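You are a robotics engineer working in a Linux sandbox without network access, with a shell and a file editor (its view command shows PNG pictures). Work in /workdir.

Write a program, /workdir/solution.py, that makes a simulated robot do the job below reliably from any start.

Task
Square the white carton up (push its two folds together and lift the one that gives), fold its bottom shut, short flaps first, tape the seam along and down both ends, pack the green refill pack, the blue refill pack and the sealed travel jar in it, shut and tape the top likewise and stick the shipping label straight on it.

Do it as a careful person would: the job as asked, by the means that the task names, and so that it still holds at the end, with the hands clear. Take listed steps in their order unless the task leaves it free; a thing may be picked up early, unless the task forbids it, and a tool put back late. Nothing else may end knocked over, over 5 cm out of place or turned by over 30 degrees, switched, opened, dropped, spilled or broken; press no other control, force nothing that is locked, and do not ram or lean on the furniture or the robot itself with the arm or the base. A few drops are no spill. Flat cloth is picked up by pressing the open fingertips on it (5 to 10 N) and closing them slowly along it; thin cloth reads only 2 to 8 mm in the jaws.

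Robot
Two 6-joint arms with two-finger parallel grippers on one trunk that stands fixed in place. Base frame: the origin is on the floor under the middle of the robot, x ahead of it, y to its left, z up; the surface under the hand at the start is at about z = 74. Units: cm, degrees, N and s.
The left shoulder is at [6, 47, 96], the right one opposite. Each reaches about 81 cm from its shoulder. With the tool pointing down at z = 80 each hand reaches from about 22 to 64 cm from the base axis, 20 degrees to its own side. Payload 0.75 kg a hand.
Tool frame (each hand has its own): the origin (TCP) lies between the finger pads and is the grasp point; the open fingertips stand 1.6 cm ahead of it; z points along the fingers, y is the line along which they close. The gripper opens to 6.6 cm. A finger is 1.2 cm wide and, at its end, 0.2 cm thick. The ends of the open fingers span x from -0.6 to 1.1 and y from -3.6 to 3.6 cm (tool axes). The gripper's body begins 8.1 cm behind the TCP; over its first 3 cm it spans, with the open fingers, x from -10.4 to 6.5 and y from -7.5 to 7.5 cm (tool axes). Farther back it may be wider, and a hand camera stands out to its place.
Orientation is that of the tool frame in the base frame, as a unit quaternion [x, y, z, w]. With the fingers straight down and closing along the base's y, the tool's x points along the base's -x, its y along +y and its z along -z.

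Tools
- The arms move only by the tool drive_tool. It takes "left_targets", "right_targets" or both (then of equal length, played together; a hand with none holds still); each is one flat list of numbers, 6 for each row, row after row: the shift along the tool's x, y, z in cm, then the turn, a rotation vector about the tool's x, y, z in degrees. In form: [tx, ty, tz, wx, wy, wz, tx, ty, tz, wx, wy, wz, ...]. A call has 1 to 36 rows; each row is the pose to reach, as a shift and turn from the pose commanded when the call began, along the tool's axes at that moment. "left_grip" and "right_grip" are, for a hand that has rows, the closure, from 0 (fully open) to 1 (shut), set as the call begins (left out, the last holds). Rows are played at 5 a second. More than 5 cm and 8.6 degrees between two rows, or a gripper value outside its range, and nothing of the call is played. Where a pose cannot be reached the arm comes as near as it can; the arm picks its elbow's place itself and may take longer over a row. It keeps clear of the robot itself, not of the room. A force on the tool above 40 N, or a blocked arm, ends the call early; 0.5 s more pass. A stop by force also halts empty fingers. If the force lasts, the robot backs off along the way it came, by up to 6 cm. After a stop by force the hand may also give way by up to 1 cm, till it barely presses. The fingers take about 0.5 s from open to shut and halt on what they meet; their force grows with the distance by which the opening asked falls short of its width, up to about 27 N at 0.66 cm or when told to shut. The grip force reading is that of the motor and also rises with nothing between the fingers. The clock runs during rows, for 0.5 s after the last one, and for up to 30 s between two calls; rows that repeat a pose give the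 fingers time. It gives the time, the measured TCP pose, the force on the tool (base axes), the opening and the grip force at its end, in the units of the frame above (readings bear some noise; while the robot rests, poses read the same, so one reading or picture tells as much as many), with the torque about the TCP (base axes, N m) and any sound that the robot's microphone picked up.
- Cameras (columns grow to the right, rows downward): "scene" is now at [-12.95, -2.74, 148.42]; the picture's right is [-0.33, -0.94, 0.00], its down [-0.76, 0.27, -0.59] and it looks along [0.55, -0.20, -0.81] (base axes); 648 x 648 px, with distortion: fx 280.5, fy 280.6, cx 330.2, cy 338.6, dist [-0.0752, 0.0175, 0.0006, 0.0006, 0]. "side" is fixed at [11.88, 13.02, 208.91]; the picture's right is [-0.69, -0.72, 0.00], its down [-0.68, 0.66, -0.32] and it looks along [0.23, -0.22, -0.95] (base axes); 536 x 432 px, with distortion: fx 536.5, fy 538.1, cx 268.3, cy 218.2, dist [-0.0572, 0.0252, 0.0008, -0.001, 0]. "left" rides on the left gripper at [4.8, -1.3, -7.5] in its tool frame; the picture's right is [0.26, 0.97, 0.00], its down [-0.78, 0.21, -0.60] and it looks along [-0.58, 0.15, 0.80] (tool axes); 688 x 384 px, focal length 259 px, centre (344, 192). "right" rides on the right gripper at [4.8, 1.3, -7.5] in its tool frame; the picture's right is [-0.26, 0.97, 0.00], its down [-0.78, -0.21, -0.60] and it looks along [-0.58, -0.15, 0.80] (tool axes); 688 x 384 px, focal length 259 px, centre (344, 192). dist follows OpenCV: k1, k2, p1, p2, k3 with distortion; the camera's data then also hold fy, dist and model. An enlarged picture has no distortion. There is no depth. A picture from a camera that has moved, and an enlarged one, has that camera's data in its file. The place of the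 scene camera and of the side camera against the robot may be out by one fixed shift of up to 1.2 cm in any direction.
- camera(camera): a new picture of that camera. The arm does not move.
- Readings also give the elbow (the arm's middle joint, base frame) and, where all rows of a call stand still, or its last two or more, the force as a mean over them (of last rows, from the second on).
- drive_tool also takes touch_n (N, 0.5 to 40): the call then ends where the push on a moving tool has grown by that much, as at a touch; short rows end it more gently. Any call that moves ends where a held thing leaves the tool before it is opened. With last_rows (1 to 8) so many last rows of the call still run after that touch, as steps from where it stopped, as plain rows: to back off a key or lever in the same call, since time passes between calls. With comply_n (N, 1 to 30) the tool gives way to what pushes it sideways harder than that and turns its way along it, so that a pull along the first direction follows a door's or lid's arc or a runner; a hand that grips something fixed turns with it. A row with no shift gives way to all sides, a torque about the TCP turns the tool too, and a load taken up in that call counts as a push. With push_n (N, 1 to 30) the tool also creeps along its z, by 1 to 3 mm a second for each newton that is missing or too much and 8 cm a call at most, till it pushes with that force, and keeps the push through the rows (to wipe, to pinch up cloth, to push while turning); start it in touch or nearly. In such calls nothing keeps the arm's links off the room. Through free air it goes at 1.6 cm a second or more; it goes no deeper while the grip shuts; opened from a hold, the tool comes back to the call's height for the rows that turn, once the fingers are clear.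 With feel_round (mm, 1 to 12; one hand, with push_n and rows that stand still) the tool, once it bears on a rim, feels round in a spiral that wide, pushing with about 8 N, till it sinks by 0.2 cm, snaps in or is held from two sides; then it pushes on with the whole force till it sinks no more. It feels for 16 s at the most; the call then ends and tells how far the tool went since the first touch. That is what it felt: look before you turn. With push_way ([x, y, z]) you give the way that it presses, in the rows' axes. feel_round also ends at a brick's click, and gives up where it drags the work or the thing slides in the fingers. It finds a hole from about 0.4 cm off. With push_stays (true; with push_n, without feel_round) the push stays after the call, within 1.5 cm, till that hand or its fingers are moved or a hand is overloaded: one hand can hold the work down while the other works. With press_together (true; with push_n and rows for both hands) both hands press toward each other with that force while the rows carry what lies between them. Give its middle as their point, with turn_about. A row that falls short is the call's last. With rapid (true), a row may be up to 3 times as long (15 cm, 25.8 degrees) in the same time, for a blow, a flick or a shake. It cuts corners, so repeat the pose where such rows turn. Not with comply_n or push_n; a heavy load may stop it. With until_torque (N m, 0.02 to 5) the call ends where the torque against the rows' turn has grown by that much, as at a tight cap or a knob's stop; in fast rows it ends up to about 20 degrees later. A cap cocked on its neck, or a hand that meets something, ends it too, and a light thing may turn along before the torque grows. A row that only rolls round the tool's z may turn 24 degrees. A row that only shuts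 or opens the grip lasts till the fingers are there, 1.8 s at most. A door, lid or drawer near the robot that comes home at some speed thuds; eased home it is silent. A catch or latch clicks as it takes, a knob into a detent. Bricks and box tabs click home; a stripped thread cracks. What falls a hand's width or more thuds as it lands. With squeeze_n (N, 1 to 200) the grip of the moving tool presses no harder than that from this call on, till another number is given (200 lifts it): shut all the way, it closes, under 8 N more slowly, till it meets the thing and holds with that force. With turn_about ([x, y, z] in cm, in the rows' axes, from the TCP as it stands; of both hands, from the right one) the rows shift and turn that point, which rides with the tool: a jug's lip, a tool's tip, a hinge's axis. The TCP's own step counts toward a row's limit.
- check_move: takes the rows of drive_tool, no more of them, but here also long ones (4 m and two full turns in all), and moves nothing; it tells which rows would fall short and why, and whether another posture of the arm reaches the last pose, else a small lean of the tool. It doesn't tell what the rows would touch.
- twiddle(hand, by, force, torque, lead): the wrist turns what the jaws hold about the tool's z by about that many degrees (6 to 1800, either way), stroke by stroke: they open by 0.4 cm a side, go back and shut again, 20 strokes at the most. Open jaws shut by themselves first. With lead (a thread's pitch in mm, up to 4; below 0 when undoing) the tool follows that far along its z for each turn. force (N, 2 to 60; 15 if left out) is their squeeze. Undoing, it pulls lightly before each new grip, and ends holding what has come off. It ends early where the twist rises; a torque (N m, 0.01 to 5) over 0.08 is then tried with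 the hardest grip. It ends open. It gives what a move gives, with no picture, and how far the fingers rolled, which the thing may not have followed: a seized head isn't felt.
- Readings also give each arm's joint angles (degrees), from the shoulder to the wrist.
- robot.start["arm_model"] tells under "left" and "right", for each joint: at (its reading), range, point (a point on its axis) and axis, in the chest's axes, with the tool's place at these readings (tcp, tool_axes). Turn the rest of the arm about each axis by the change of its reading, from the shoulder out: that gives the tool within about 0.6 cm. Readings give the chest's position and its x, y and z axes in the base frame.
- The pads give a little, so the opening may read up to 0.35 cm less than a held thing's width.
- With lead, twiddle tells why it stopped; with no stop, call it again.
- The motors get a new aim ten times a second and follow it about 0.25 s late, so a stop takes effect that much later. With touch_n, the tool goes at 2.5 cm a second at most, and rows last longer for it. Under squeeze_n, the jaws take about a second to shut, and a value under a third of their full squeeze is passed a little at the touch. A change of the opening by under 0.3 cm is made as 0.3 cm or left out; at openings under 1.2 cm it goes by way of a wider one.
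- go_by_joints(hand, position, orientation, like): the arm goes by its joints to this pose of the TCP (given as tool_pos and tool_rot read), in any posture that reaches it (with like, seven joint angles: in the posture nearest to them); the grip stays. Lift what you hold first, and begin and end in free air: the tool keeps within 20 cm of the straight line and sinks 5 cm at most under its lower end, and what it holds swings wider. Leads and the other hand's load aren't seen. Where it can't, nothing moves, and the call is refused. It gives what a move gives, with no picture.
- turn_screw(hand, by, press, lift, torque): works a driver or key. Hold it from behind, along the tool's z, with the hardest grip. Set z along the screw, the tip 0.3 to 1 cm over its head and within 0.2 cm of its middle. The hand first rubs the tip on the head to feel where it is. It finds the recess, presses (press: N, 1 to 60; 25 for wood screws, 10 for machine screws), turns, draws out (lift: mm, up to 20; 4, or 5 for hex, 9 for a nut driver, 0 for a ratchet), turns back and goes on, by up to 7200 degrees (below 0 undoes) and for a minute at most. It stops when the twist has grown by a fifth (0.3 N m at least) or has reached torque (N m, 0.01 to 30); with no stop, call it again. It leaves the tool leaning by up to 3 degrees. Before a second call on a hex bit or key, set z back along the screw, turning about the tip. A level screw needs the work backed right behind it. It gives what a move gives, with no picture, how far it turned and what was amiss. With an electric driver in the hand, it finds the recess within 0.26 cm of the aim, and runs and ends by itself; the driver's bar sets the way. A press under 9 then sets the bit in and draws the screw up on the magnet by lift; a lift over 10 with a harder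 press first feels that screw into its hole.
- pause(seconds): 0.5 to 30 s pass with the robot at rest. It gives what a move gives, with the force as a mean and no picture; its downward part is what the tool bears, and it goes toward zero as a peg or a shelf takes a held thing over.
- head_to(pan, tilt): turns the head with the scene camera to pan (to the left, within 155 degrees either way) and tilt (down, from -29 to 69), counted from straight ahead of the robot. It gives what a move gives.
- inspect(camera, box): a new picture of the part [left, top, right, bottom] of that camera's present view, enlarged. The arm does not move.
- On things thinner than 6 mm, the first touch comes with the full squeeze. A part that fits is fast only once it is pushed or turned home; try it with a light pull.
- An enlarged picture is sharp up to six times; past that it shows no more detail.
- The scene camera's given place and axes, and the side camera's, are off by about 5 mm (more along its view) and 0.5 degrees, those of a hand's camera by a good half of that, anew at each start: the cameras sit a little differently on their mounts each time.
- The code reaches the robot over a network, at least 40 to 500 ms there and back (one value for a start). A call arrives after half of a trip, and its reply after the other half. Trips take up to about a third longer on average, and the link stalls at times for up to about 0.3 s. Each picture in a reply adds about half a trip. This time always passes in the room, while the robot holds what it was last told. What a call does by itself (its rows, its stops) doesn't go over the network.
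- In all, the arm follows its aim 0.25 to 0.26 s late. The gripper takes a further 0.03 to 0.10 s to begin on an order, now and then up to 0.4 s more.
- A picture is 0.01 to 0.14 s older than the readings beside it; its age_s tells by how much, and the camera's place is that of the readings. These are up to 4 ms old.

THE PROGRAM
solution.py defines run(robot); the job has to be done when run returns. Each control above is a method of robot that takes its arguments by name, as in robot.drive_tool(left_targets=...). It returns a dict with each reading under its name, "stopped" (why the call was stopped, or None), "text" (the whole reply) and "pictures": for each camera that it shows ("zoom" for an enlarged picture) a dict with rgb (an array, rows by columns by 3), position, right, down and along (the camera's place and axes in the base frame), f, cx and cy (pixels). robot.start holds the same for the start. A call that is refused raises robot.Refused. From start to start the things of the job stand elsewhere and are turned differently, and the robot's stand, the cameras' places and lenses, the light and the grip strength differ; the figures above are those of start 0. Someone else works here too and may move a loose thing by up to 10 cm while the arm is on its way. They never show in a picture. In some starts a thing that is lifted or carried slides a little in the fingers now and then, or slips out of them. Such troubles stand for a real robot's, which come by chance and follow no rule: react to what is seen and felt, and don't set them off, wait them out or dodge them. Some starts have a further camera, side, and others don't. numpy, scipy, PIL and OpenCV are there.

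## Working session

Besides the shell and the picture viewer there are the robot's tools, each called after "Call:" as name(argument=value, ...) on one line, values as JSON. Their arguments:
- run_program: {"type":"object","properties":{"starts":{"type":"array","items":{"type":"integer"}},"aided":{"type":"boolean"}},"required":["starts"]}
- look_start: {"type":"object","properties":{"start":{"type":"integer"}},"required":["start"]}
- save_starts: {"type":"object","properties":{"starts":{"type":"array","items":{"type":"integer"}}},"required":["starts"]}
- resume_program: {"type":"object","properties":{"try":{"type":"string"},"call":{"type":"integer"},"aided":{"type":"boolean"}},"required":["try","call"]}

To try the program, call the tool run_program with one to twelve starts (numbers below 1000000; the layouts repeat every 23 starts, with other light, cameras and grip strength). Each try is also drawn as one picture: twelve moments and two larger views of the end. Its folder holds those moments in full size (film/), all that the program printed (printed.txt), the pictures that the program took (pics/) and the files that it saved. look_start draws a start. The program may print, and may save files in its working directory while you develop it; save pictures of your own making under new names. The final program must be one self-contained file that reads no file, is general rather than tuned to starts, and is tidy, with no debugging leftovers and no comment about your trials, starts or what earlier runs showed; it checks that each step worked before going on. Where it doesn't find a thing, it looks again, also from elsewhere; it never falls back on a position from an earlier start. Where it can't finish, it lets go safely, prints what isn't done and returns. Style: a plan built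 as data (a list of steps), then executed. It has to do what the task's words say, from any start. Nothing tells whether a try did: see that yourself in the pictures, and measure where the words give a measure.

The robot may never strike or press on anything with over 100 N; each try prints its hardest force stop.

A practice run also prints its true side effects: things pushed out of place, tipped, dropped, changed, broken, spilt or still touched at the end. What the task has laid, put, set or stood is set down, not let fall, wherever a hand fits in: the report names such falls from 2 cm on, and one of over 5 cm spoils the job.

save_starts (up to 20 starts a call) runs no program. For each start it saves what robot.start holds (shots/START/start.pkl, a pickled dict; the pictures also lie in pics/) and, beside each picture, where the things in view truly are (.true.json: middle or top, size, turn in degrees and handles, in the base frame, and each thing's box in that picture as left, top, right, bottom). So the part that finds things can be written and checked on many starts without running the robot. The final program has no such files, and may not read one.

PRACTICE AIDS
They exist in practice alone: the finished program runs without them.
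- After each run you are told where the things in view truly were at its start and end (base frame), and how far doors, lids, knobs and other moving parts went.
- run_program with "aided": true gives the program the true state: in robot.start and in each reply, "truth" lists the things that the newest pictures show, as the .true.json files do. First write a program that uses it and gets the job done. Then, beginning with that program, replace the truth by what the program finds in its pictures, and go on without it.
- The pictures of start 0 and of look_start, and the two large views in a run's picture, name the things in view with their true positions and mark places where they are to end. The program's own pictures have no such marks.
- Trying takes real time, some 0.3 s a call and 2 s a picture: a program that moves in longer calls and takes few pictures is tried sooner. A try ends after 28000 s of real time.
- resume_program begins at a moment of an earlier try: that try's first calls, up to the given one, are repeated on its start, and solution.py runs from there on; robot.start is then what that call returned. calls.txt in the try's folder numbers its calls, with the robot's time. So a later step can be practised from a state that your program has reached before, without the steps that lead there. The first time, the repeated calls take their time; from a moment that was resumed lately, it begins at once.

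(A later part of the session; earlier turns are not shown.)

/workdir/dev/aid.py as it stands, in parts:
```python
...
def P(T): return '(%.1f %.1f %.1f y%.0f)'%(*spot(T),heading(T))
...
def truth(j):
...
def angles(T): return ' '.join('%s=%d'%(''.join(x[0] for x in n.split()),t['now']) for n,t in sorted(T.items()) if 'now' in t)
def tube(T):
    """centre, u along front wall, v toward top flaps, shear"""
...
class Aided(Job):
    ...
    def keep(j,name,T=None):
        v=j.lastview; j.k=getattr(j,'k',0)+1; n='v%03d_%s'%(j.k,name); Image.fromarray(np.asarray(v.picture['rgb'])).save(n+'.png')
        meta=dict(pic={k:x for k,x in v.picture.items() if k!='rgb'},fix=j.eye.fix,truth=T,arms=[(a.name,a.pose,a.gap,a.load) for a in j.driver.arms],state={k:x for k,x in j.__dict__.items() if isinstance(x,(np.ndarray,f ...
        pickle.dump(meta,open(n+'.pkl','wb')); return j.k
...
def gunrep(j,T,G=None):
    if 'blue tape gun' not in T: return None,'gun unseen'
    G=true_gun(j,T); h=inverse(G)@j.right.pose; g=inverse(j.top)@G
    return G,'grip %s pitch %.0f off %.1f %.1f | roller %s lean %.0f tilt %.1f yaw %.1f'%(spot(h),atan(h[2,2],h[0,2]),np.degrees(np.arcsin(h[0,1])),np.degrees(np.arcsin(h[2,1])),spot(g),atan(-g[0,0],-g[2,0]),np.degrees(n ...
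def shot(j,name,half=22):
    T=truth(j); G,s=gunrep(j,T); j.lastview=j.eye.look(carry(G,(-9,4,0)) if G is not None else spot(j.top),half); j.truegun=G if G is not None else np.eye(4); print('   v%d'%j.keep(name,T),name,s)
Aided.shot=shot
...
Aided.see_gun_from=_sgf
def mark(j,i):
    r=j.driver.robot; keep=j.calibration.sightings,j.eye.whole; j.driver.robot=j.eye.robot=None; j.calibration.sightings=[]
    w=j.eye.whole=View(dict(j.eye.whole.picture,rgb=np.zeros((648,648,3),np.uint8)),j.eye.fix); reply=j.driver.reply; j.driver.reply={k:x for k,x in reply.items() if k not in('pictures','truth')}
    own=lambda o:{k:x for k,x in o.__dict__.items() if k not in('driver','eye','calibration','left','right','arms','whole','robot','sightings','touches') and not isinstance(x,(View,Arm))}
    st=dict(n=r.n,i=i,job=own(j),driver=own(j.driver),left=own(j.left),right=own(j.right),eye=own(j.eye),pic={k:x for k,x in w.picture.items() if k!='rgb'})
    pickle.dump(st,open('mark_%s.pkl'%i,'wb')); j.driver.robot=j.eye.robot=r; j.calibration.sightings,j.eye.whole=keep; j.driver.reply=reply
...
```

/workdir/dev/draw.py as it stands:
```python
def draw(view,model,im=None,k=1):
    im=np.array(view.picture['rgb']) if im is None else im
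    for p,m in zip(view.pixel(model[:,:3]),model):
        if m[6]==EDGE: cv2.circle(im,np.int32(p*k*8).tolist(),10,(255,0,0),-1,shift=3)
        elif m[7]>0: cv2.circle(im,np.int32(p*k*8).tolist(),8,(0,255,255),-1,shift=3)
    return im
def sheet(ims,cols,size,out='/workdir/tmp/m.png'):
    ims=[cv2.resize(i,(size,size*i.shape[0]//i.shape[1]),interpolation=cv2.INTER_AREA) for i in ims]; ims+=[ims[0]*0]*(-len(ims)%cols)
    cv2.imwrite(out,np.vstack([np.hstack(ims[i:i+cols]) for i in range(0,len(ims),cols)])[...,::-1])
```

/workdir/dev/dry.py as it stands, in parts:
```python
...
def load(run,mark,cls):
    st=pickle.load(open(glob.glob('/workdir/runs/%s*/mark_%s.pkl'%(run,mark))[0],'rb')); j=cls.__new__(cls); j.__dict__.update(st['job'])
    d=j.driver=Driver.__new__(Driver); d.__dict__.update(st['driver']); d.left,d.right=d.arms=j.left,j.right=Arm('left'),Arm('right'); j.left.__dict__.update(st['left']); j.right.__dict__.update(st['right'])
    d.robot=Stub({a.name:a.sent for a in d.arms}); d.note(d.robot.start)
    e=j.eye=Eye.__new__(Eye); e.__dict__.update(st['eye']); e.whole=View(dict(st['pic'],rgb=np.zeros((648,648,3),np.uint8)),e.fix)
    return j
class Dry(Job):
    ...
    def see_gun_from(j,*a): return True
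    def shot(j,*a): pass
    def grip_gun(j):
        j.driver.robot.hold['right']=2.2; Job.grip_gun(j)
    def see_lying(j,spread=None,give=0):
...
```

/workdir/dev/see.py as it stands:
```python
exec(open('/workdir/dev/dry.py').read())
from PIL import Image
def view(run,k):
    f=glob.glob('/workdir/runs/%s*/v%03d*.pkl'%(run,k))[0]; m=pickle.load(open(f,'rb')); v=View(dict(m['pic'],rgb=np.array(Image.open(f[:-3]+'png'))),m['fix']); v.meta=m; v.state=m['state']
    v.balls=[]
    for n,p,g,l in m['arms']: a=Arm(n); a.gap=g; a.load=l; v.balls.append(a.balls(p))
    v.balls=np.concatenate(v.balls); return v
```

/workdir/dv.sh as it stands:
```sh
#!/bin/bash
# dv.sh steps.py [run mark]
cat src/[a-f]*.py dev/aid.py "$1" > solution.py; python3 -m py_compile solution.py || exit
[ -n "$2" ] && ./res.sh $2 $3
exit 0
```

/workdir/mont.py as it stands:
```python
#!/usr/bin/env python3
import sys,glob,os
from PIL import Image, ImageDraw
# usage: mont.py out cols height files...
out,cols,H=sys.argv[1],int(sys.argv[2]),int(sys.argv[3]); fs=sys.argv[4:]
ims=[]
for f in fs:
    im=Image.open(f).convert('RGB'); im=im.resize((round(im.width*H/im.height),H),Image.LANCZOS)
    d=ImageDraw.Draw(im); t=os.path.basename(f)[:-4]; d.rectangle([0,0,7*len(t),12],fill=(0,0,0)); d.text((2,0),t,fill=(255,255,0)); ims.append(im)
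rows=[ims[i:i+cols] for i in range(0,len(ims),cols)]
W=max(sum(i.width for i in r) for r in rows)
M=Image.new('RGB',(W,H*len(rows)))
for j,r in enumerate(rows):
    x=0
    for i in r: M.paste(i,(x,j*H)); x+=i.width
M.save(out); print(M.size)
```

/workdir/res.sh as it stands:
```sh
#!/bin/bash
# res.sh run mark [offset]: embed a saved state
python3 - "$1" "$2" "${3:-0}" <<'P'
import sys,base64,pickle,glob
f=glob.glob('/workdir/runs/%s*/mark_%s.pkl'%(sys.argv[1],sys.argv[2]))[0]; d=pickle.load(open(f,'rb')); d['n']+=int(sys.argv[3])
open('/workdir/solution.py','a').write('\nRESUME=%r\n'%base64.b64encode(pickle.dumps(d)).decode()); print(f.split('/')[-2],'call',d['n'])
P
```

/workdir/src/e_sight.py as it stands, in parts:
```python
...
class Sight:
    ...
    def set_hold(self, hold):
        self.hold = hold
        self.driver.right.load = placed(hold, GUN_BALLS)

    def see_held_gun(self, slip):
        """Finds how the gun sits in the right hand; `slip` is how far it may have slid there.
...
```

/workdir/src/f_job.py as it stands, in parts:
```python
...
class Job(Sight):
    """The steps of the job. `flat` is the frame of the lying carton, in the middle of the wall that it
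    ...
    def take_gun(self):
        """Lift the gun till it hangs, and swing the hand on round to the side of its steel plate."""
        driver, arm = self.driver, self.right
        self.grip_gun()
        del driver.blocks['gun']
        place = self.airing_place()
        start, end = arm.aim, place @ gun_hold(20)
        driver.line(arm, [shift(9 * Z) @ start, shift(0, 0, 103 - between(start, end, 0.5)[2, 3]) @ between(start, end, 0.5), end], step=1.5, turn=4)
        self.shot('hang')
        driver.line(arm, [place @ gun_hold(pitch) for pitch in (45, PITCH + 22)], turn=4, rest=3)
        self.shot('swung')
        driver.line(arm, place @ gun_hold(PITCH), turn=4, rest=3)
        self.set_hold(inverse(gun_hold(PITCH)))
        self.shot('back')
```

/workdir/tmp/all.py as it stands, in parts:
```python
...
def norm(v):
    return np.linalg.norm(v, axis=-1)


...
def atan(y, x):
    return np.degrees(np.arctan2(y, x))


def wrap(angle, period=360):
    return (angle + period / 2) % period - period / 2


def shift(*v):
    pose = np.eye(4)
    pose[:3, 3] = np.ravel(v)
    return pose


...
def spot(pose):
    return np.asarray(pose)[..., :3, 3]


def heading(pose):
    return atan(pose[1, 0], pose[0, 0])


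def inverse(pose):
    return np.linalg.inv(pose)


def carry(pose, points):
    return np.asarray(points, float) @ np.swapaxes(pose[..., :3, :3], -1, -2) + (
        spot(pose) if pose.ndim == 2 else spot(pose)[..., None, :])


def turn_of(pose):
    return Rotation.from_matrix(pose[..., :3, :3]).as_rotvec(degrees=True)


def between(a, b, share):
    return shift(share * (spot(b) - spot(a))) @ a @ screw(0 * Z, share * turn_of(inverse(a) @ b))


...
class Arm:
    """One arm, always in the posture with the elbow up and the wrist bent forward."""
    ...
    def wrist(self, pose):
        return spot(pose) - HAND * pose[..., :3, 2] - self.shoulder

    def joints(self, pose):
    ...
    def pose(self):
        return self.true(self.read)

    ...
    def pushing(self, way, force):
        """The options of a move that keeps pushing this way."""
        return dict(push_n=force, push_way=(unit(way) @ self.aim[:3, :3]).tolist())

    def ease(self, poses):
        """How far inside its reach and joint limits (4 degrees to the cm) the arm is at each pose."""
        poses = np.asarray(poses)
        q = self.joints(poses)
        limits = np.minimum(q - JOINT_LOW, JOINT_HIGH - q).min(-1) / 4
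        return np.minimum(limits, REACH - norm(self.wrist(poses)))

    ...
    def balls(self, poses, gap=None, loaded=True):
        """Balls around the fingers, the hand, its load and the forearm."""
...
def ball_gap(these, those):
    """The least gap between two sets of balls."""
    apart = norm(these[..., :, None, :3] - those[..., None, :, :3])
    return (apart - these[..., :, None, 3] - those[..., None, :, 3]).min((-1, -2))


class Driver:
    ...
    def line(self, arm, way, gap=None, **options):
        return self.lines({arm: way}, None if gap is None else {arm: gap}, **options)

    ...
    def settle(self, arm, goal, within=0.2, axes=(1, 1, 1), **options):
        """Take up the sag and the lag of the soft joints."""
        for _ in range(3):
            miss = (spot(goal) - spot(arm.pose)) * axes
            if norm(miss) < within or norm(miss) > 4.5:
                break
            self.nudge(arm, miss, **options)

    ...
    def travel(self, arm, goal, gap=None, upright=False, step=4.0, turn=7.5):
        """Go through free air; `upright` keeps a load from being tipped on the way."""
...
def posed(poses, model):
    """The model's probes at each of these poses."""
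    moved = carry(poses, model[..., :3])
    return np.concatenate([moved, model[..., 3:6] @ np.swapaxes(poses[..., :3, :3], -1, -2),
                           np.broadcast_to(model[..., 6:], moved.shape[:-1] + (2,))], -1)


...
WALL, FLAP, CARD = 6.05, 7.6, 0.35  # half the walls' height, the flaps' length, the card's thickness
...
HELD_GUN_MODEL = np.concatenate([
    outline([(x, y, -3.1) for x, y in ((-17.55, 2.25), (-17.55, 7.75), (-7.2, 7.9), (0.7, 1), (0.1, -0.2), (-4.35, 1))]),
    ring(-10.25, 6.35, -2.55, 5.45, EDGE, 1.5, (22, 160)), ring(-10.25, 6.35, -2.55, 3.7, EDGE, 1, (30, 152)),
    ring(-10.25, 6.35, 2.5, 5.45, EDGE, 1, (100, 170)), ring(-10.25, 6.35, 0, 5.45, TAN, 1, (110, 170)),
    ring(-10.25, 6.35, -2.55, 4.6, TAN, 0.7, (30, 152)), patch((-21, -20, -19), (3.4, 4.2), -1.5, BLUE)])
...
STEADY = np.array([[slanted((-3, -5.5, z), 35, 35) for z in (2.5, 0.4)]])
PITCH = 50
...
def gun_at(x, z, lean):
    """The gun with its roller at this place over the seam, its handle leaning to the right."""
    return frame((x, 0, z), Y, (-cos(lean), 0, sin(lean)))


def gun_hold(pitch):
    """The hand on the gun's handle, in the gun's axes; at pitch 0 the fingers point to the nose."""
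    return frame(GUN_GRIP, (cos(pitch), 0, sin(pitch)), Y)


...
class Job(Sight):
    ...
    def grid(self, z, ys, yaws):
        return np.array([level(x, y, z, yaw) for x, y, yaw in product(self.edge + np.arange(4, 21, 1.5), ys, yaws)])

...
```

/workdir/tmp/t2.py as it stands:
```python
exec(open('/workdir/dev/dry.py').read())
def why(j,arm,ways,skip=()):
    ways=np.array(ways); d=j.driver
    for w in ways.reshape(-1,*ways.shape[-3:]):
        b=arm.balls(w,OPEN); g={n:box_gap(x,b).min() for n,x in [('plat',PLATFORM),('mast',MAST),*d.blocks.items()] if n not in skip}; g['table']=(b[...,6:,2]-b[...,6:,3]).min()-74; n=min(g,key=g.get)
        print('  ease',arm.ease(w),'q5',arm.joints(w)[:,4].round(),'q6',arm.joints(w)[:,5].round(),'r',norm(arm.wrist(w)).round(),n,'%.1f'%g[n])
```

```bash
cd /workdir && python3 - <<'E'
s=open('src/f_job.py').read()
s=s.replace("        self.shot('hang')\n","").replace("        self.shot('swung')\n","").replace("        self.shot('back')\n","")
s=s.replace("(45, PITCH + 22)","(45, PITCH + 26)").replace("self.set_hold(inverse(gun_hold(PITCH)))","self.set_hold(inverse(shift(-1.5, 0, 1.2) @ gun_hold(PITCH)))")
s=s.rstrip('\n')+'''

    def gun_way(self, *keys):
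        """The hand's poses for these places and leans of the gun."""
        return self.top @ [gun_at(*key) for key in keys] @ inverse(self.hold)

    def tape_seam(self):
        """Roll one strip up the left wall, along the seam and down the right wall, and cut it."""
        driver, left, right = self.driver, self.left, self.right
        along = self.top[:3, 0]
        for key, slip in ((19, 5, 35), 1.5), ((-16.5, 0.5, 10), 0.4):
            driver.travel(right, self.gun_way(key)[0], upright=True, step=3, turn=5)
            driver.line(right, right.aim, rest=2)
            self.see_held_gun(slip)
        driver.line(right, self.gun_way((-15, -2, 8), (-14.2, -6, 7)), step=1.5)
        driver.settle(right, self.gun_way((-14.2, -6, 7))[0])
        self.see_held_gun(0.4)
        lag = right.lag
        driver.line(right, lag @ self.gun_way((-11, -6, 7)), step=0.6, rest=3)
        self.shot('wall')
        driver.line(right, lag @ self.gun_way((-11, -1, 9)), step=0.6)
        self.shot('wall2')
        driver.line(right, lag @ self.gun_way((-10.8, 0.2, 11), (-10.3, 0.8, 14), (-9.3, 1, 18)), step=0.4, turn=2)
        driver.line(right, right.aim, rest=5, push_stays=True, **right.pushing(-Z, 6))
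        self.shot('corner')
        steady = self.top @ STEADY[0]
        driver.line(left, [shift(2 * Z) @ left.aim, steady[0]], step=1.5)
        driver.line(left, steady[1], step=0.8)
        driver.line(left, left.aim, rest=6, push_stays=True, **left.pushing(-Z, 12))
        self.shot('steady')
        way = self.gun_way((-9.3, 1, 18), (-4, 1, 35), (5, 1, 40), (10.5, 1, 55))
        driver.line(right, shift((spot(right.aim) - spot(way[0])) * Z) @ lag @ way[1:], step=0.8, **right.pushing(-Z, 6))
        self.shot('end')
        lag = right.lag
        driver.line(right, lag @ self.gun_way((11.6, 1, 57), (12.2, 0.3, 60), (12, -1, 60)), step=0.4, turn=2)
        way = self.gun_way((12, -1, 60), (12, -6, 60))
        driver.line(right, shift(spot(right.aim) - spot(way[0])) @ way[1:], step=0.6, **right.pushing(-along, 5))
        self.shot('down')
        way = self.gun_way(*[(12, -6, lean) for lean in (60, 45, 30, 22)])
        driver.line(right, shift(spot(right.aim) - spot(way[0])) @ way[1:], step=1, turn=3, **right.pushing(-along, 5))
        self.shot('cut')
        driver.line(right, self.gun_way((16, -7, 25), (20, -2, 25)), step=1)
        self.shot('off')
'''
open('src/f_job.py','w').write(s)
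s=open('dev/aid.py').read()
s=s.replace("def mark(j,i):","""def _shg(j,*a):
    try: Job.see_held_gun(j,*a)
    finally:
        T=truth(j); G,s=gunrep(j,T); j.truegun=G if G is not None else np.eye(4); g=j.right.pose@j.hold; h=inverse(j.hold)
        print('   v%d held'%j.keep('held',T),'q %.2f'%j.quality,'err',(spot(g)-spot(j.truegun))@j.top[:3,:3],s)
Aided.see_held_gun=_shg
def boxrep(j,T):
    try: M,u,v,th=tube(T)
    except Exception: return ''
    up=v*np.sign(v[2]); u=u*np.sign(u@j.top[:3,0]); O=carry(inverse(j.top),M+up*WALL); e='bottom' if v[2]<0 else 'top'
    return ' || box %s y%.0f t%.0f '%(O,wrap(atan(u[1],u[0])-heading(j.top)),np.degrees(np.arccos(min(1,up[2]))))+angles({n:t for n,t in T.items() if e in n and n[0] in 'fb'})
def mark(j,i):""")
s=s.replace("print('   v%d'%j.keep(name,T),name,s)","print('   v%d'%j.keep(name,T),name,s+boxrep(j,T))")
s=s.replace("carry(G,(-9,4,0)) if G is not None","carry(G,(-4,0,0)) if G is not None")
open('dev/aid.py','w').write(s)
s=open('dev/dry.py').read()
s=s.replace("    def shot(j,*a): pass\n","    def shot(j,*a): pass\n    def see_held_gun(j,*a): pass\n")
open('dev/dry.py','w').write(s)
E
cat > dev/s1.py <<'E'
STEPS=[('survey',),('clear_goods',),('drag_flat',),('square_up',),('stand_up',),('fold_short_flaps',),('fold_long_flaps',),('take_gun',),('tape_seam',)]
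LOUD=['tape_seam']
E
cat > tmp/t3.py <<'E'
exec(open('/workdir/tmp/t2.py').read())
j=load('101',8,Dry); j.tape_seam(); print('ok',j.driver.robot.t)
E
python3 tmp/t3.py && ./dv.sh dev/s1.py 101 8; sed -n 20,32p dev/aid.py | cut -c1-250
```

```text
    for a in arms or j.driver.arms: print('  ',tag,a.name[0],'tip',carry(a.pose,TIP),'err',spot(a.pose)-spot(a.aim),'F',a.force,'w',a.gap,'ease %.1f'%a.ease(a.pose))
def truth(j):
    r=j.driver.robot; T={}; j.packs={}
    for c in('scene','side'):
        try: r.camera(camera=c)
        except Exception: continue
        for t in r.fresh:
            T[t['name'].replace('white carton ','')]=t
            if t['name']=='refill pack': j.packs[tuple(t['centre'])]=t
    return T
def snap(j,name,point=None,half=22):
    if point is None: point=spot(j.top) if hasattr(j,'top') else carry(j.flat,(6,0,5))
    v=j.eye.look(point,half); j.k=getattr(j,'k',0)+1; n='v%03d_%s'%(j.k,name); Image.fromarray(np.asarray(v.picture['rgb'])).save(n+'.png')Traceback (most recent call last):
  File "/workdir/tmp/t3.py", line 2, in <module>
    j=load('101',8,Dry); j.tape_seam(); print('ok',j.driver.robot.t)
                         ~~~~~~~~~~~^^
  File "/workdir/tmp/all.py", line 1504, in tape_seam
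    driver.travel(right, self.gun_way(key)[0], upright=True, step=3, turn=5)
    ~~~~~~~~~~~~~^^^^^^^^^^^^^^^^^^^^^^^^^^^^^^^^^^^^^^^^^^^^^^^^^^^^^^^^^^^
  File "/workdir/tmp/all.py", line 406, in travel
    raise Trouble(f'the {arm.name} arm cannot reach far enough')
Trouble: the right arm cannot reach far enough
```

```bash
cd /workdir && cat > tmp/t3.py <<'E'
exec(open('/workdir/tmp/t2.py').read())
j=load('101',8,Dry); j.set_hold(inverse(shift(-1.5, 0, 1.2) @ gun_hold(PITCH)))
K=[(19,5,35),(16,4,35),(19,-2,35),(22,-5,30),(19,5,20),(-16.5,.5,10),(-14.2,-6,7),(-11,-1,9),(-9.3,1,18),(-4,1,35),(5,1,40),(10.5,1,55),(12,-1,60),(12,-6,60),(12,-6,45),(12,-6,22),(16,-7,25),(20,-2,25)]
w=j.gun_way(*K)
for k,p in zip(K,w): print(k,'%.1f'%j.right.ease(p),j.right.joints(p).round(),'%.0f'%norm(j.right.wrist(p)),spot(p))
print(P(j.top))
E
python3 tmp/t3.py
```

```text
(19, 5, 35) 12.6 [-13. -54. 119.  31.  65.   9.] 36 [ 28.4 -42.4 120.7]
(16, 4, 35) 11.8 [ 13. -54. 121.   9.  55.  33.] 35 [ 28.6 -39.4 119.7]
(19, -2, 35) 11.0 [-13. -58. 134.  34.  56.   2.] 29 [ 28.4 -42.4 113.7]
(22, -5, 30) 10.2 [-13. -59. 137.  32.  55.  -2.] 28 [ 28.3 -43.4 111.6]
(19, 5, 20) 13.8 [ 46. -44. 108. -29.  71.  58.] 40 [ 28.9 -36.3 122.7]
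(-16.5, 0.5, 10) -2.6 [ 78.  44.  11. -49. 101.  66.] 62 [ 32.1   3.3 118.7]
(-14.2, -6, 7) 1.1 [ 78.  32.  46. -49.  88.  81.] 58 [ 32.    2.3 112.2]
(-11, -1, 9) 2.2 [ 77.  22.  52. -48.  89.  79.] 57 [ 31.7  -1.8 117.2]
(-9.3, 1, 18) 7.1 [ 75.   5.  73. -47.  78.  89.] 52 [ 31.3  -7.3 118.9]
(-4, 1, 35) 12.2 [ 69. -24. 112. -49.  57. 104.] 39 [ 30.3 -19.4 116.7]
(5, 1, 40) 9.8 [ 53. -46. 128. -35.  47.  89.] 32 [ 29.4 -30.3 115.7]
(10.5, 1, 55) 8.4 [-25. -60. 144.  61.  60.  -8.] 24 [ 28.5 -40.8 111.7]
(12, -1, 60) 6.6 [-47. -54. 152.  72.  76. -27.] 21 [ 28.3 -43.7 108.1]
(12, -6, 60) 4.4 [-47. -50. 160.  76.  73. -40.] 16 [ 28.3 -43.7 103.1]
(12, -6, 45) 7.1 [  1. -61. 150.  38.  37.   9.] 22 [ 28.6 -39.  107.5]
(12, -6, 22) 12.3 [ 60. -40. 129. -44.  58.  88.] 31 [ 29.4 -30.2 111.6]
(16, -7, 25) 10.4 [ 46. -51. 137. -33.  49.  74.] 28 [ 28.9 -35.4 110.2]
(20, -2, 25) 11.4 [ 26. -55. 128. -12.  53.  45.] 32 [ 28.6 -39.4 115.2]
(29.6 -12.6 93.7 y-95)
```

```bash
cd /workdir && sed -i 's/((19, 5, 35), 1.5), ((-16.5, 0.5, 10), 0.4)/((19, 4, 35), 1.5), ((-15.5, -2, 13), 0.4)/; s/self.gun_way((-15, -2, 8), (-14.2, -6, 7))/self.gun_way((-14.2, -6, 7))/' src/f_job.py && cat > tmp/t3.py <<'E'
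exec(open('/workdir/tmp/t2.py').read())
j=load('101',8,Dry); j.tape_seam(); print('ok',j.driver.robot.t)
E
python3 tmp/t3.py && ./dv.sh dev/s1.py 101 8
```

```text
Traceback (most recent call last):
  File "/workdir/tmp/t3.py", line 2, in <module>
    j=load('101',8,Dry); j.tape_seam(); print('ok',j.driver.robot.t)
                         ~~~~~~~~~~~^^
  File "/workdir/tmp/all.py", line 1504, in tape_seam
    driver.travel(right, self.gun_way(key)[0], upright=True, step=3, turn=5)
    ~~~~~~~~~~~~~^^^^^^^^^^^^^^^^^^^^^^^^^^^^^^^^^^^^^^^^^^^^^^^^^^^^^^^^^^^
  File "/workdir/tmp/all.py", line 407, in travel
    poses = self.route(arm, goal, max(arm.gap, gap or 0), upright)
  File "/workdir/tmp/all.py", line 401, in route
    raise Trouble(f'no free way for the {arm.name} arm')
Trouble: no free way for the right arm
```

```bash
cd /workdir && cat > tmp/t3.py <<'E'
exec(open('/workdir/tmp/t2.py').read())
j=load('101',8,Dry)
K=[(19,4,35),(14,13,38),(-9,14,40),(-15.5,9,35),(-16.5,2,22),(-15.5,-2,13),(-14.2,-6,7),(-11,-6,7),(-11,-1,9),(-9.3,1,18)]
w=j.gun_way(*K); r=j.right; L=j.left.balls(j.left.pose)
for k,a,b in zip(K,w,w[1:]):
    ps=np.array([between(a,b,s) for s in np.linspace(0,1,6)])
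    print(k,r.ease(ps),ball_gap(r.balls(ps),L))
E
python3 tmp/t3.py
```

```text
(19, 4, 35) [11.6 11.9 12.3 12.8 13.3 13.8] [12.  11.4 10.6 10.   9.7  9.7]
(14, 13, 38) [13.8 14.5 14.5 14.3 12.4 10.2] [9.7 6.6 4.9 2.  1.4 4.6]
(-9, 14, 40) [10.2  9.8  9.3  8.8  8.1  7.4] [4.6 4.  3.7 3.7 4.1 4.8]
(-15.5, 9, 35) [7.4 6.8 6.2 5.5 4.7 3.9] [4.8 4.6 4.5 4.3 4.2 4.4]
(-16.5, 2, 22) [3.9 3.6 3.2 2.8 2.4 2. ] [4.4 4.3 4.3 4.4 4.5 4.7]
(-15.5, -2, 13) [2.  2.  2.  1.9 1.9 1.8] [4.7 4.5 4.4 4.2 4.  3.6]
(-14.2, -6, 7) [1.8 2.4 3.  3.5 4.1 4.6] [3.6 3.4 2.8 2.2 1.7 1.1]
(-11, -6, 7) [4.6 4.3 4.  3.7 3.3 3. ] [1.1 1.2 1.3 1.3 1.3 0.9]
(-11, -1, 9) [3.  4.  5.  5.9 6.9 7.8] [ 0.9  0.5  0.  -0.4 -0.8 -1.2]
```

```bash
cd /workdir && python3 - <<'E'
s=open('src/f_job.py').read()
a=s.index("        for key, slip in ((19, 4, 35)"); b=s.index("        driver.line(right, self.gun_way((-14.2, -6, 7)), step=1.5)")
s=s[:a]+'''        driver.travel(right, self.gun_way((19, 4, 35))[0], upright=True, step=3, turn=5)
        driver.line(right, right.aim, rest=2)
        self.see_held_gun(1.5)
        driver.line(right, self.gun_way((14, 15, 38), (-9, 15.5, 40), (-15.5, 9, 35), (-16.5, 2, 22), (-15.5, -2, 13)),
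                    step=2.5, turn=4, rest=3)
        self.see_held_gun(0.4)
'''+s[b:]
s=s.replace("(-10.8, 0.2, 11), (-10.3, 0.8, 14), (-9.3, 1, 18)","(-10.8, 0.2, 10), (-10.3, 0.8, 11), (-9.5, 1, 13)").replace("self.gun_way((-9.3, 1, 18), (-4","self.gun_way((-9.5, 1, 13), (-4")
open('src/f_job.py','w').write(s)
E
cat > tmp/t3.py <<'E'
exec(open('/workdir/tmp/t2.py').read())
j=load('101',8,Dry); j.tape_seam(); print('ok',j.driver.robot.t)
E
python3 tmp/t3.py && ./dv.sh dev/s1.py 101 8
```

```text
ok 55.4
101_start12 call 241
```

Call:
resume_program(try="runs/101_start12", call=241, aided=true)

```text
start 12: the program crashed; ended at 566 s after 37 calls; force stops 0; side effects: order box back bottom is still touched; order box front bottom is still touched; order gun is still touched; picture: runs/102_start12/film.png
truly, at the start (base frame, cm): white carton middle [40.0, -12.5, 74.2], turned -90.0 degrees; refill pack middle [26.2, 9.2, 76.0], turned 78.0 degrees; white carton inside top [34.5, -12.5, 81.8], turned -90.0 degrees; refill pack middle [37.0, 10.0, 76.0], turned -93.0 degrees; sealed travel jar middle [27.2, 27.3, 79.1], turned 106.0 degrees; shipping label middle [50.0, 14.0, 81.5], turned -90.0 degrees; white carton left bottom flap middle [30.5, -9.0, 74.8], turned to 0.0 degrees (shut 90.0, open 0.0); white carton left wall middle [40.0, -9.0, 74.8], turned to 2.0 degrees (shut 90.0, open 0.0); white carton front bottom flap middle [30.1, -12.5, 74.2], turned to 0.0 degrees (shut 90.0, open 0.0); white carton left top flap middle [49.5, -9.0, 74.8], turned to 0.0 degrees (shut 90.0, open 0.0); white carton front top flap middle [49.9, -12.5, 74.2], turned to 0.0 degrees (shut 90.0, open 0.0); white carton back bottom flap middle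 [30.1, -27.5, 75.1], turned to 0.0 degrees (shut 90.0, open 0.0); white carton back wall middle [40.0, -27.5, 75.1], turned to 178.0 degrees (shut 90.0, open 0.0); white carton back top flap middle [49.9, -27.5, 75.1], turned to 0.0 degrees (shut 90.0, open 0.0); label feeder middle [52.6, 14.0, 77.7], turned -90.0 degrees
truly, at the end (base frame, cm): white carton middle [17.8, -9.9, 87.2], turned -89.0 degrees; refill pack middle [60.8, 37.8, 76.0], turned 0.0 degrees; white carton inside top [25.3, -9.7, 92.9], turned -89.0 degrees; refill pack middle [43.3, 37.7, 76.0], turned -179.0 degrees; sealed travel jar middle [27.2, 27.3, 79.1], turned 106.0 degrees; shipping label middle [50.0, 14.0, 81.5], turned -90.0 degrees; white carton front bottom flap middle [21.5, -9.8, 93.4], turned to 88.9 degrees (shut 90.0, open 0.0); white carton back bottom flap middle [29.2, -10.1, 93.5], turned to 90.9 degrees (shut 90.0, open 0.0); white carton left bottom flap middle [25.1, -2.5, 92.3], turned to 101.8 degrees (shut 90.0, open 0.0); white carton right bottom flap middle [25.6, -17.4, 92.1], turned to 105.6 degrees (shut 90.0, open 0.0); white carton back wall middle [33.2, -10.0, 87.6], turned to 91.7 degrees (shut 90.0, open 0.0); white carton left wall middle [25.3, 1.3, 87.4], turned to 88.3 degrees (shut 90.0, open 0.0); blue tape gun middle [21.7, -24.4, 101.0], turned 143.0 degrees; white carton right wall middle [25.7, -21.1, 87.4], turned to 88.3 degrees (shut 90.0, open 0.0); white carton front top flap middle [18.4, -9.9, 77.3], turned to 4.1 degrees (shut 90.0, open 0.0); white carton left top flap middle [25.6, 1.2, 77.9], turned to 0.7 degrees (shut 90.0, open 0.0)
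truly, parts that move: white carton left bottom flap turns from 90 (shut) to 0 (open) degrees: 0 at the start, 0 to 102.2 on the way, 101.8 at the end; white carton left wall turns from 90 (shut) to 0 (open) degrees: 2 at the start, 2 to 89.8 on the way, 88.3 at the end; white carton front bottom flap turns from 90 (shut) to 0 (open) degrees: 0 at the start, -1.3 to 88.9 on the way, 88.9 at the end; white carton left top flap turns from 90 (shut) to 0 (open) degrees: 0 at the start, 0 to 1.2 on the way, 0.7 at the end; white carton front top flap turns from 90 (shut) to 0 (open) degrees: 0 at the start, -1.9 to 17.7 on the way, 4.1 at the end; white carton back bottom flap turns from 90 (shut) to 0 (open) degrees: 0 at the start, -1.3 to 91.2 on the way, 90.9 at the end; white carton back wall turns from 90 (shut) to 0 (open) degrees: 178 at the start, 90.2 to 178 on the way, 91.7 at the end; white carton back top flap turns from 90 (shut) to 0 (open) degrees: 0 at the start, -6.1 to 11.5 on the way, -0.4 at the end
] y0 t1 bbf=88 fbf=83
     [266] r tip [-7.5 -0.7 24.4] err [-0.8 -0.3 -1.3] F [-17.8   0.4   3.9] w 2.2 
     [267] r tip [-7.4 -0.8 23.6] err [-0.7 -0.3  0.4] F [-15.8   1.8   5.1] w 2.2 
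   v31 corner grip [-23.8   3.7  -1.9] pitch 52 off 1.2 1.0 | roller [-11.3  -0.9   1.1] lean 19 tilt -1.9 yaw -3.8 || box [-0.   1.2 -0.1] y0 t1 bbf=91 fbf=86
     [271] l tip [-2.7 -4.2  1.3] err [ 0.3  1.2 -1.2] F [20.2  7.2  1.6] w 0.0 
     [272] l tip [-2.6 -4.   1.1] err [0.4 1.5 0.6] F [ 8.3  4.4 11.4] w 0.0 
     [273] l tip [-2.6 -3.9  1. ] err [0.4 1.5 0.4] F [ 7.4  4.8 13.5] w 0.0 
   v32 steady grip [-23.6   3.5  -2. ] pitch 66 off 10.8 -7.2 | roller [-15.2  -7.8   1.6] lean 30 tilt -19.1 yaw -0.7 || box [-2.3 -5.6  0.1] y5 t6 bbf=90 fbf=84
Traceback (most recent call last):
  File "solution.py", line 1674, in run
    try: (getattr(j,name) if hasattr(j,name) else lambda *a:globals()[name](j,*a))(*args)
         ~~~~~~~~~~~~~~~~~~~~~~~~~~~~~~~~~~~~~~~~~~~~~~~~~~~~~~~~~~~~~~~~~~~~~~~~~^^^^^^^
  File "solution.py", line 1526, in tape_seam
    driver.line(right, shift((spot(right.aim) - spot(way[0])) * Z) @ lag @ way[1:], step=0.8, **right.pushing(-Z, 6))
    ~~~~~~~~~~~^^^^^^^^^^^^^^^^^^^^^^^^^^^^^^^^^^^^^^^^^^^^^^^^^^^^^^^^^^^^^^^^^^^^^^^^^^^^^^^^^^^^^^^^^^^^^^^^^^^^^^
  File "solution.py", line 314, in line
    return self.lines({arm: way}, None if gap is None else {arm: gap}, **options)
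           ~~~~~~~~~~^^^^^^^^^^^^^^^^^^^^^^^^^^^^^^^^^^^^^^^^^^^^^^^^^^^^^^^^^^^^
  File "solution.py", line 311, in lines
    return self.play({arm: path + path[-1:] * rest for arm, path in paths.items()}, gaps, **options)
           ~~~~~~~~~^^^^^^^^^^^^^^^^^^^^^^^^^^^^^^^^^^^^^^^^^^^^^^^^^^^^^^^^^^^^^^^^^^^^^^^^^^^^^^^^
  File "solution.py", line 1600, in play
    r=_play(d,paths,*a,**k)
  File "solution.py", line 291, in play
    self.note(self.robot.drive_tool(**options))
              ~~~~~~~~~~~~~~~~~~~~~^^^^^^^^^^^
  File "solution.py", line 1549, in g
    s.n+=1; r=f(**kw); s.note(r)
              ~^^^^^^
Refused: row 1 steps farther than a row can; nothing moved
```

```bash
cd /workdir && cut -c1-230 runs/102_start12/printed.txt | head -30; python3 mont.py tmp/m.png 3 560 runs/102_start12/v02[789]*.png runs/102_start12/v03[012]*.png
```

```text
     [242] r tip [28.4  0.9 22.9] err [ 0.2 -0.  -0.8] F [ 0.7  2.1 -9.9] w 2.2 
     [243] r tip [28.4  0.9 22.9] err [ 0.2 -0.1 -0.8] F [-2.2  3.  -8.8] w 2.2 
   v26 held q 0.87 err [ 0.1  0.3 -0.3] grip [-23.3   3.6  -1.7] pitch 52 off -0.6 0.0 | roller [19.5  0.5  2.4] lean 33 tilt -1.9 yaw -1.7
     [247] r tip [-14.   -1.2  19.6] err [-0.  -0.1 -0.9] F [ 17.7   0.3 -12.8] w 2.2 
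   v27 held q 0.81 err [0.9 0.1 0. ] grip [-23.5   3.5  -1.9] pitch 52 off -0.8 -2.5 | roller [-15.1  -0.7  -2.8] lean 12 tilt -1.0 yaw 2.4
     [251] r tip [-14.4  -1.3  15.1] err [-0.2 -0.2 -1.3] F [-10.9   1.3   0.2] w 2.2 
     [252] r tip [-14.3  -1.2  15.9] err [-0.3 -0.3 -1.8] F [-6.2 -0.5 -4.3] w 2.2 
     [253] r tip [-14.3  -1.1  16.1] err [-0.4 -0.3 -2.1] F [  0.6  -0.5 -10.2] w 2.2 
     [254] r tip [-14.2  -1.   16.4] err [-0.5 -0.3 -2.2] F [  1.3   0.4 -10.5] w 2.2 
   v28 held q 0.78 err [ 0.9  0.2 -0.3] grip [-23.3   3.6  -1.9] pitch 52 off -0.5 -1.0 | roller [-14.1  -0.3  -6. ] lean 9 tilt -0.2 yaw -0.5
     [258] r tip [-11.3  -0.8  17.1] err [-0.8 -0.4 -1.7] F [-20.4   0.6   0.8] w 2.2 
   v29 wall grip [-23.4   3.5  -1.9] pitch 52 off -0.1 -2.2 | roller [-12.   -1.1  -5.3] lean 11 tilt -2.9 yaw -0.6 || box [-0.   0.4 -0.2] y0 t1 bbf=88 fbf=83
     [262] r tip [-10.6  -0.8  21.7] err [-0.9 -0.4 -2.1] F [ -3.4   0.4 -10.6] w 2.2 
   v30 wall2 grip [-23.4   3.5  -1.8] pitch 52 off 0.4 -2.0 | roller [-12.1  -1.2  -0.7] lean 13 tilt -2.9 yaw -0.9 || box [-0.   0.4 -0.2] y0 t1 bbf=88 fbf=83
     [266] r tip [-7.5 -0.7 24.4] err [-0.8 -0.3 -1.3] F [-17.8   0.4   3.9] w 2.2 
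     [267] r tip [-7.4 -0.8 23.6] err [-0.7 -0.3  0.4] F [-15.8   1.8   5.1] w 2.2 
   v31 corner grip [-23.8   3.7  -1.9] pitch 52 off 1.2 1.0 | roller [-11.3  -0.9   1.1] lean 19 tilt -1.9 yaw -3.8 || box [-0.   1.2 -0.1] y0 t1 bbf=91 fbf=86
     [271] l tip [-2.7 -4.2  1.3] err [ 0.3  1.2 -1.2] F [20.2  7.2  1.6] w 0.0 
     [272] l tip [-2.6 -4.   1.1] err [0.4 1.5 0.6] F [ 8.3  4.4 11.4] w 0.0 
     [273] l tip [-2.6 -3.9  1. ] err [0.4 1.5 0.4] F [ 7.4  4.8 13.5] w 0.0 
   v32 steady grip [-23.6   3.5  -2. ] pitch 66 off 10.8 -7.2 | roller [-15.2  -7.8   1.6] lean 30 tilt -19.1 yaw -0.7 || box [-2.3 -5.6  0.1] y5 t6 bbf=90 fbf=84
Traceback (most recent call last):
  File "solution.py", line 1674, in run
    try: (getattr(j,name) if hasattr(j,name) else lambda *a:globals()[name](j,*a))(*args)
         ~~~~~~~~~~~~~~~~~~~~~~~~~~~~~~~~~~~~~~~~~~~~~~~~~~~~~~~~~~~~~~~~~~~~~~~~~^^^^^^^
  File "solution.py", line 1526, in tape_seam
(1680, 1120)
```

View /workdir/tmp/m.png

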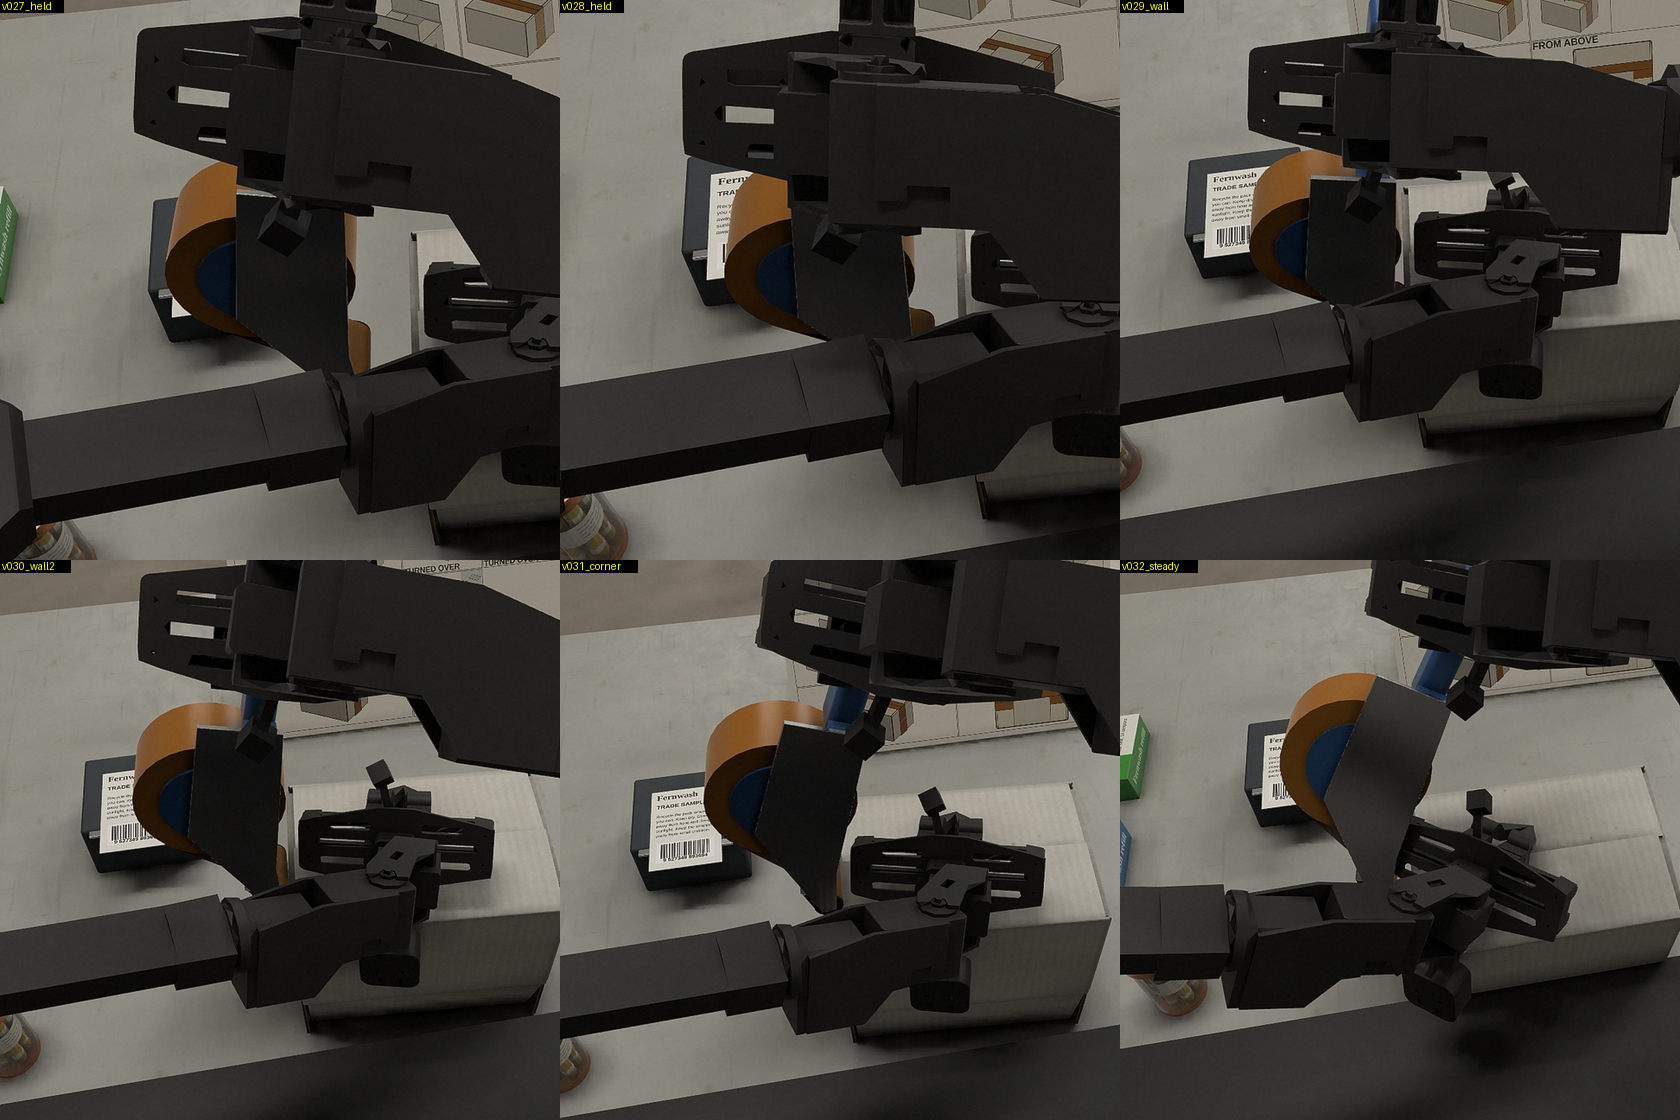

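```bash
cd /workdir && cat > tmp/g4.py <<'E'
exec(open('/workdir/dev/see.py').read())
ims=[]
for k in (27,28):
    v=view('102',k); G=v.state['truegun']; g=v.meta['arms'][1][1]@v.state['hold']
    ims+=[draw(v,posed(g,HELD_GUN_MODEL)),draw(v,posed(G,HELD_GUN_MODEL))]
    print(v.meta['truth']['blue tape gun'], turn_of(inverse(G)@g))
sheet([(255*(i/255.)**.6).astype(np.uint8) for i in ims],4,450)
E
python3 tmp/g4.py
```

```text
{'name': 'blue tape gun', 'centre': [30.7, 5.0, 105.5], 'size': [30.7, 12.5, 5.8], 'yaw': 87.0, 'tilt': 91, 'foot_top_z': [89.2, 121.9], 'handles': [[30.4, 1.4, 114.3]]} [-1.5  0.6 -4.5]
{'name': 'blue tape gun', 'centre': [30.8, 4.8, 102.2], 'size': [30.7, 12.5, 5.8], 'yaw': 89.0, 'tilt': 90, 'foot_top_z': [86.1, 118.3], 'handles': [[30.6, 1.6, 111.2]]} [ 2.  -1.5 -4.3]
```

View /workdir/tmp/m.png

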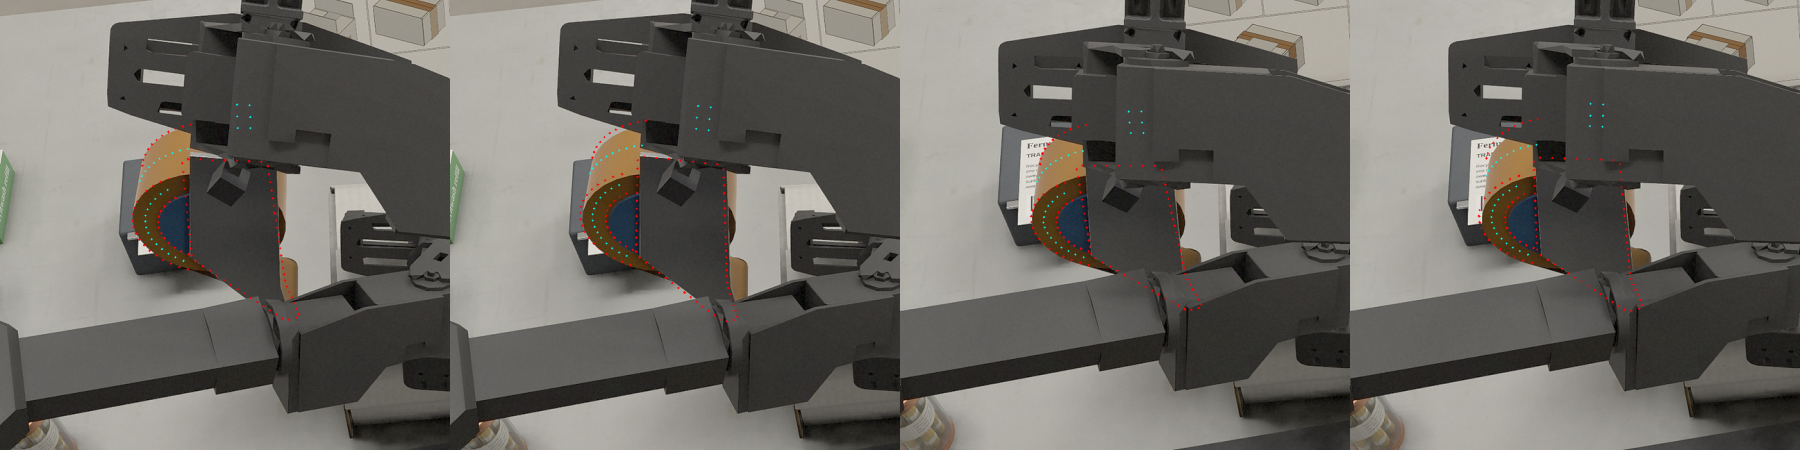

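```bash
cd /workdir && cat > tmp/g5.py <<'E'
exec(open('/workdir/dev/dry.py').read())
import matplotlib; matplotlib.use('Agg'); import matplotlib.pyplot as plt
fig,ax=plt.subplots(2,6,figsize=(20,7))
for f in sorted(glob.glob('/workdir/runs/*/log.pkl')):
    L=pickle.load(open(f,'rb'))
    for r,n in enumerate(('left','right')):
        a=Arm(n); E=[l for l in L if l[0]==n]
        if len(E)<2: continue
        qs=a.joints(np.array([l[1] for l in E])); qr=a.joints(np.array([l[2] for l in E])); ld=np.array([l[5] for l in E])[1:]
        for k in range(6): ax[r,k].scatter(np.clip(np.diff(qr[:,k]),-8,8),(qr-qs)[1:,k],s=5,c=['r' if x>12 else 'b' for x in ld]); ax[r,k].set_ylim(-4,4); ax[r,k].grid(True)
plt.tight_layout(); plt.savefig('tmp/m.png',dpi=80)
E
python3 tmp/g5.py; ls runs/*/log.pkl | wc -l
```

```text
13Traceback (most recent call last):
  File "/workdir/tmp/g5.py", line 2, in <module>
    import matplotlib; matplotlib.use('Agg'); import matplotlib.pyplot as plt
    ^^^^^^^^^^^^^^^^^
ModuleNotFoundError: No module named 'matplotlib'
```

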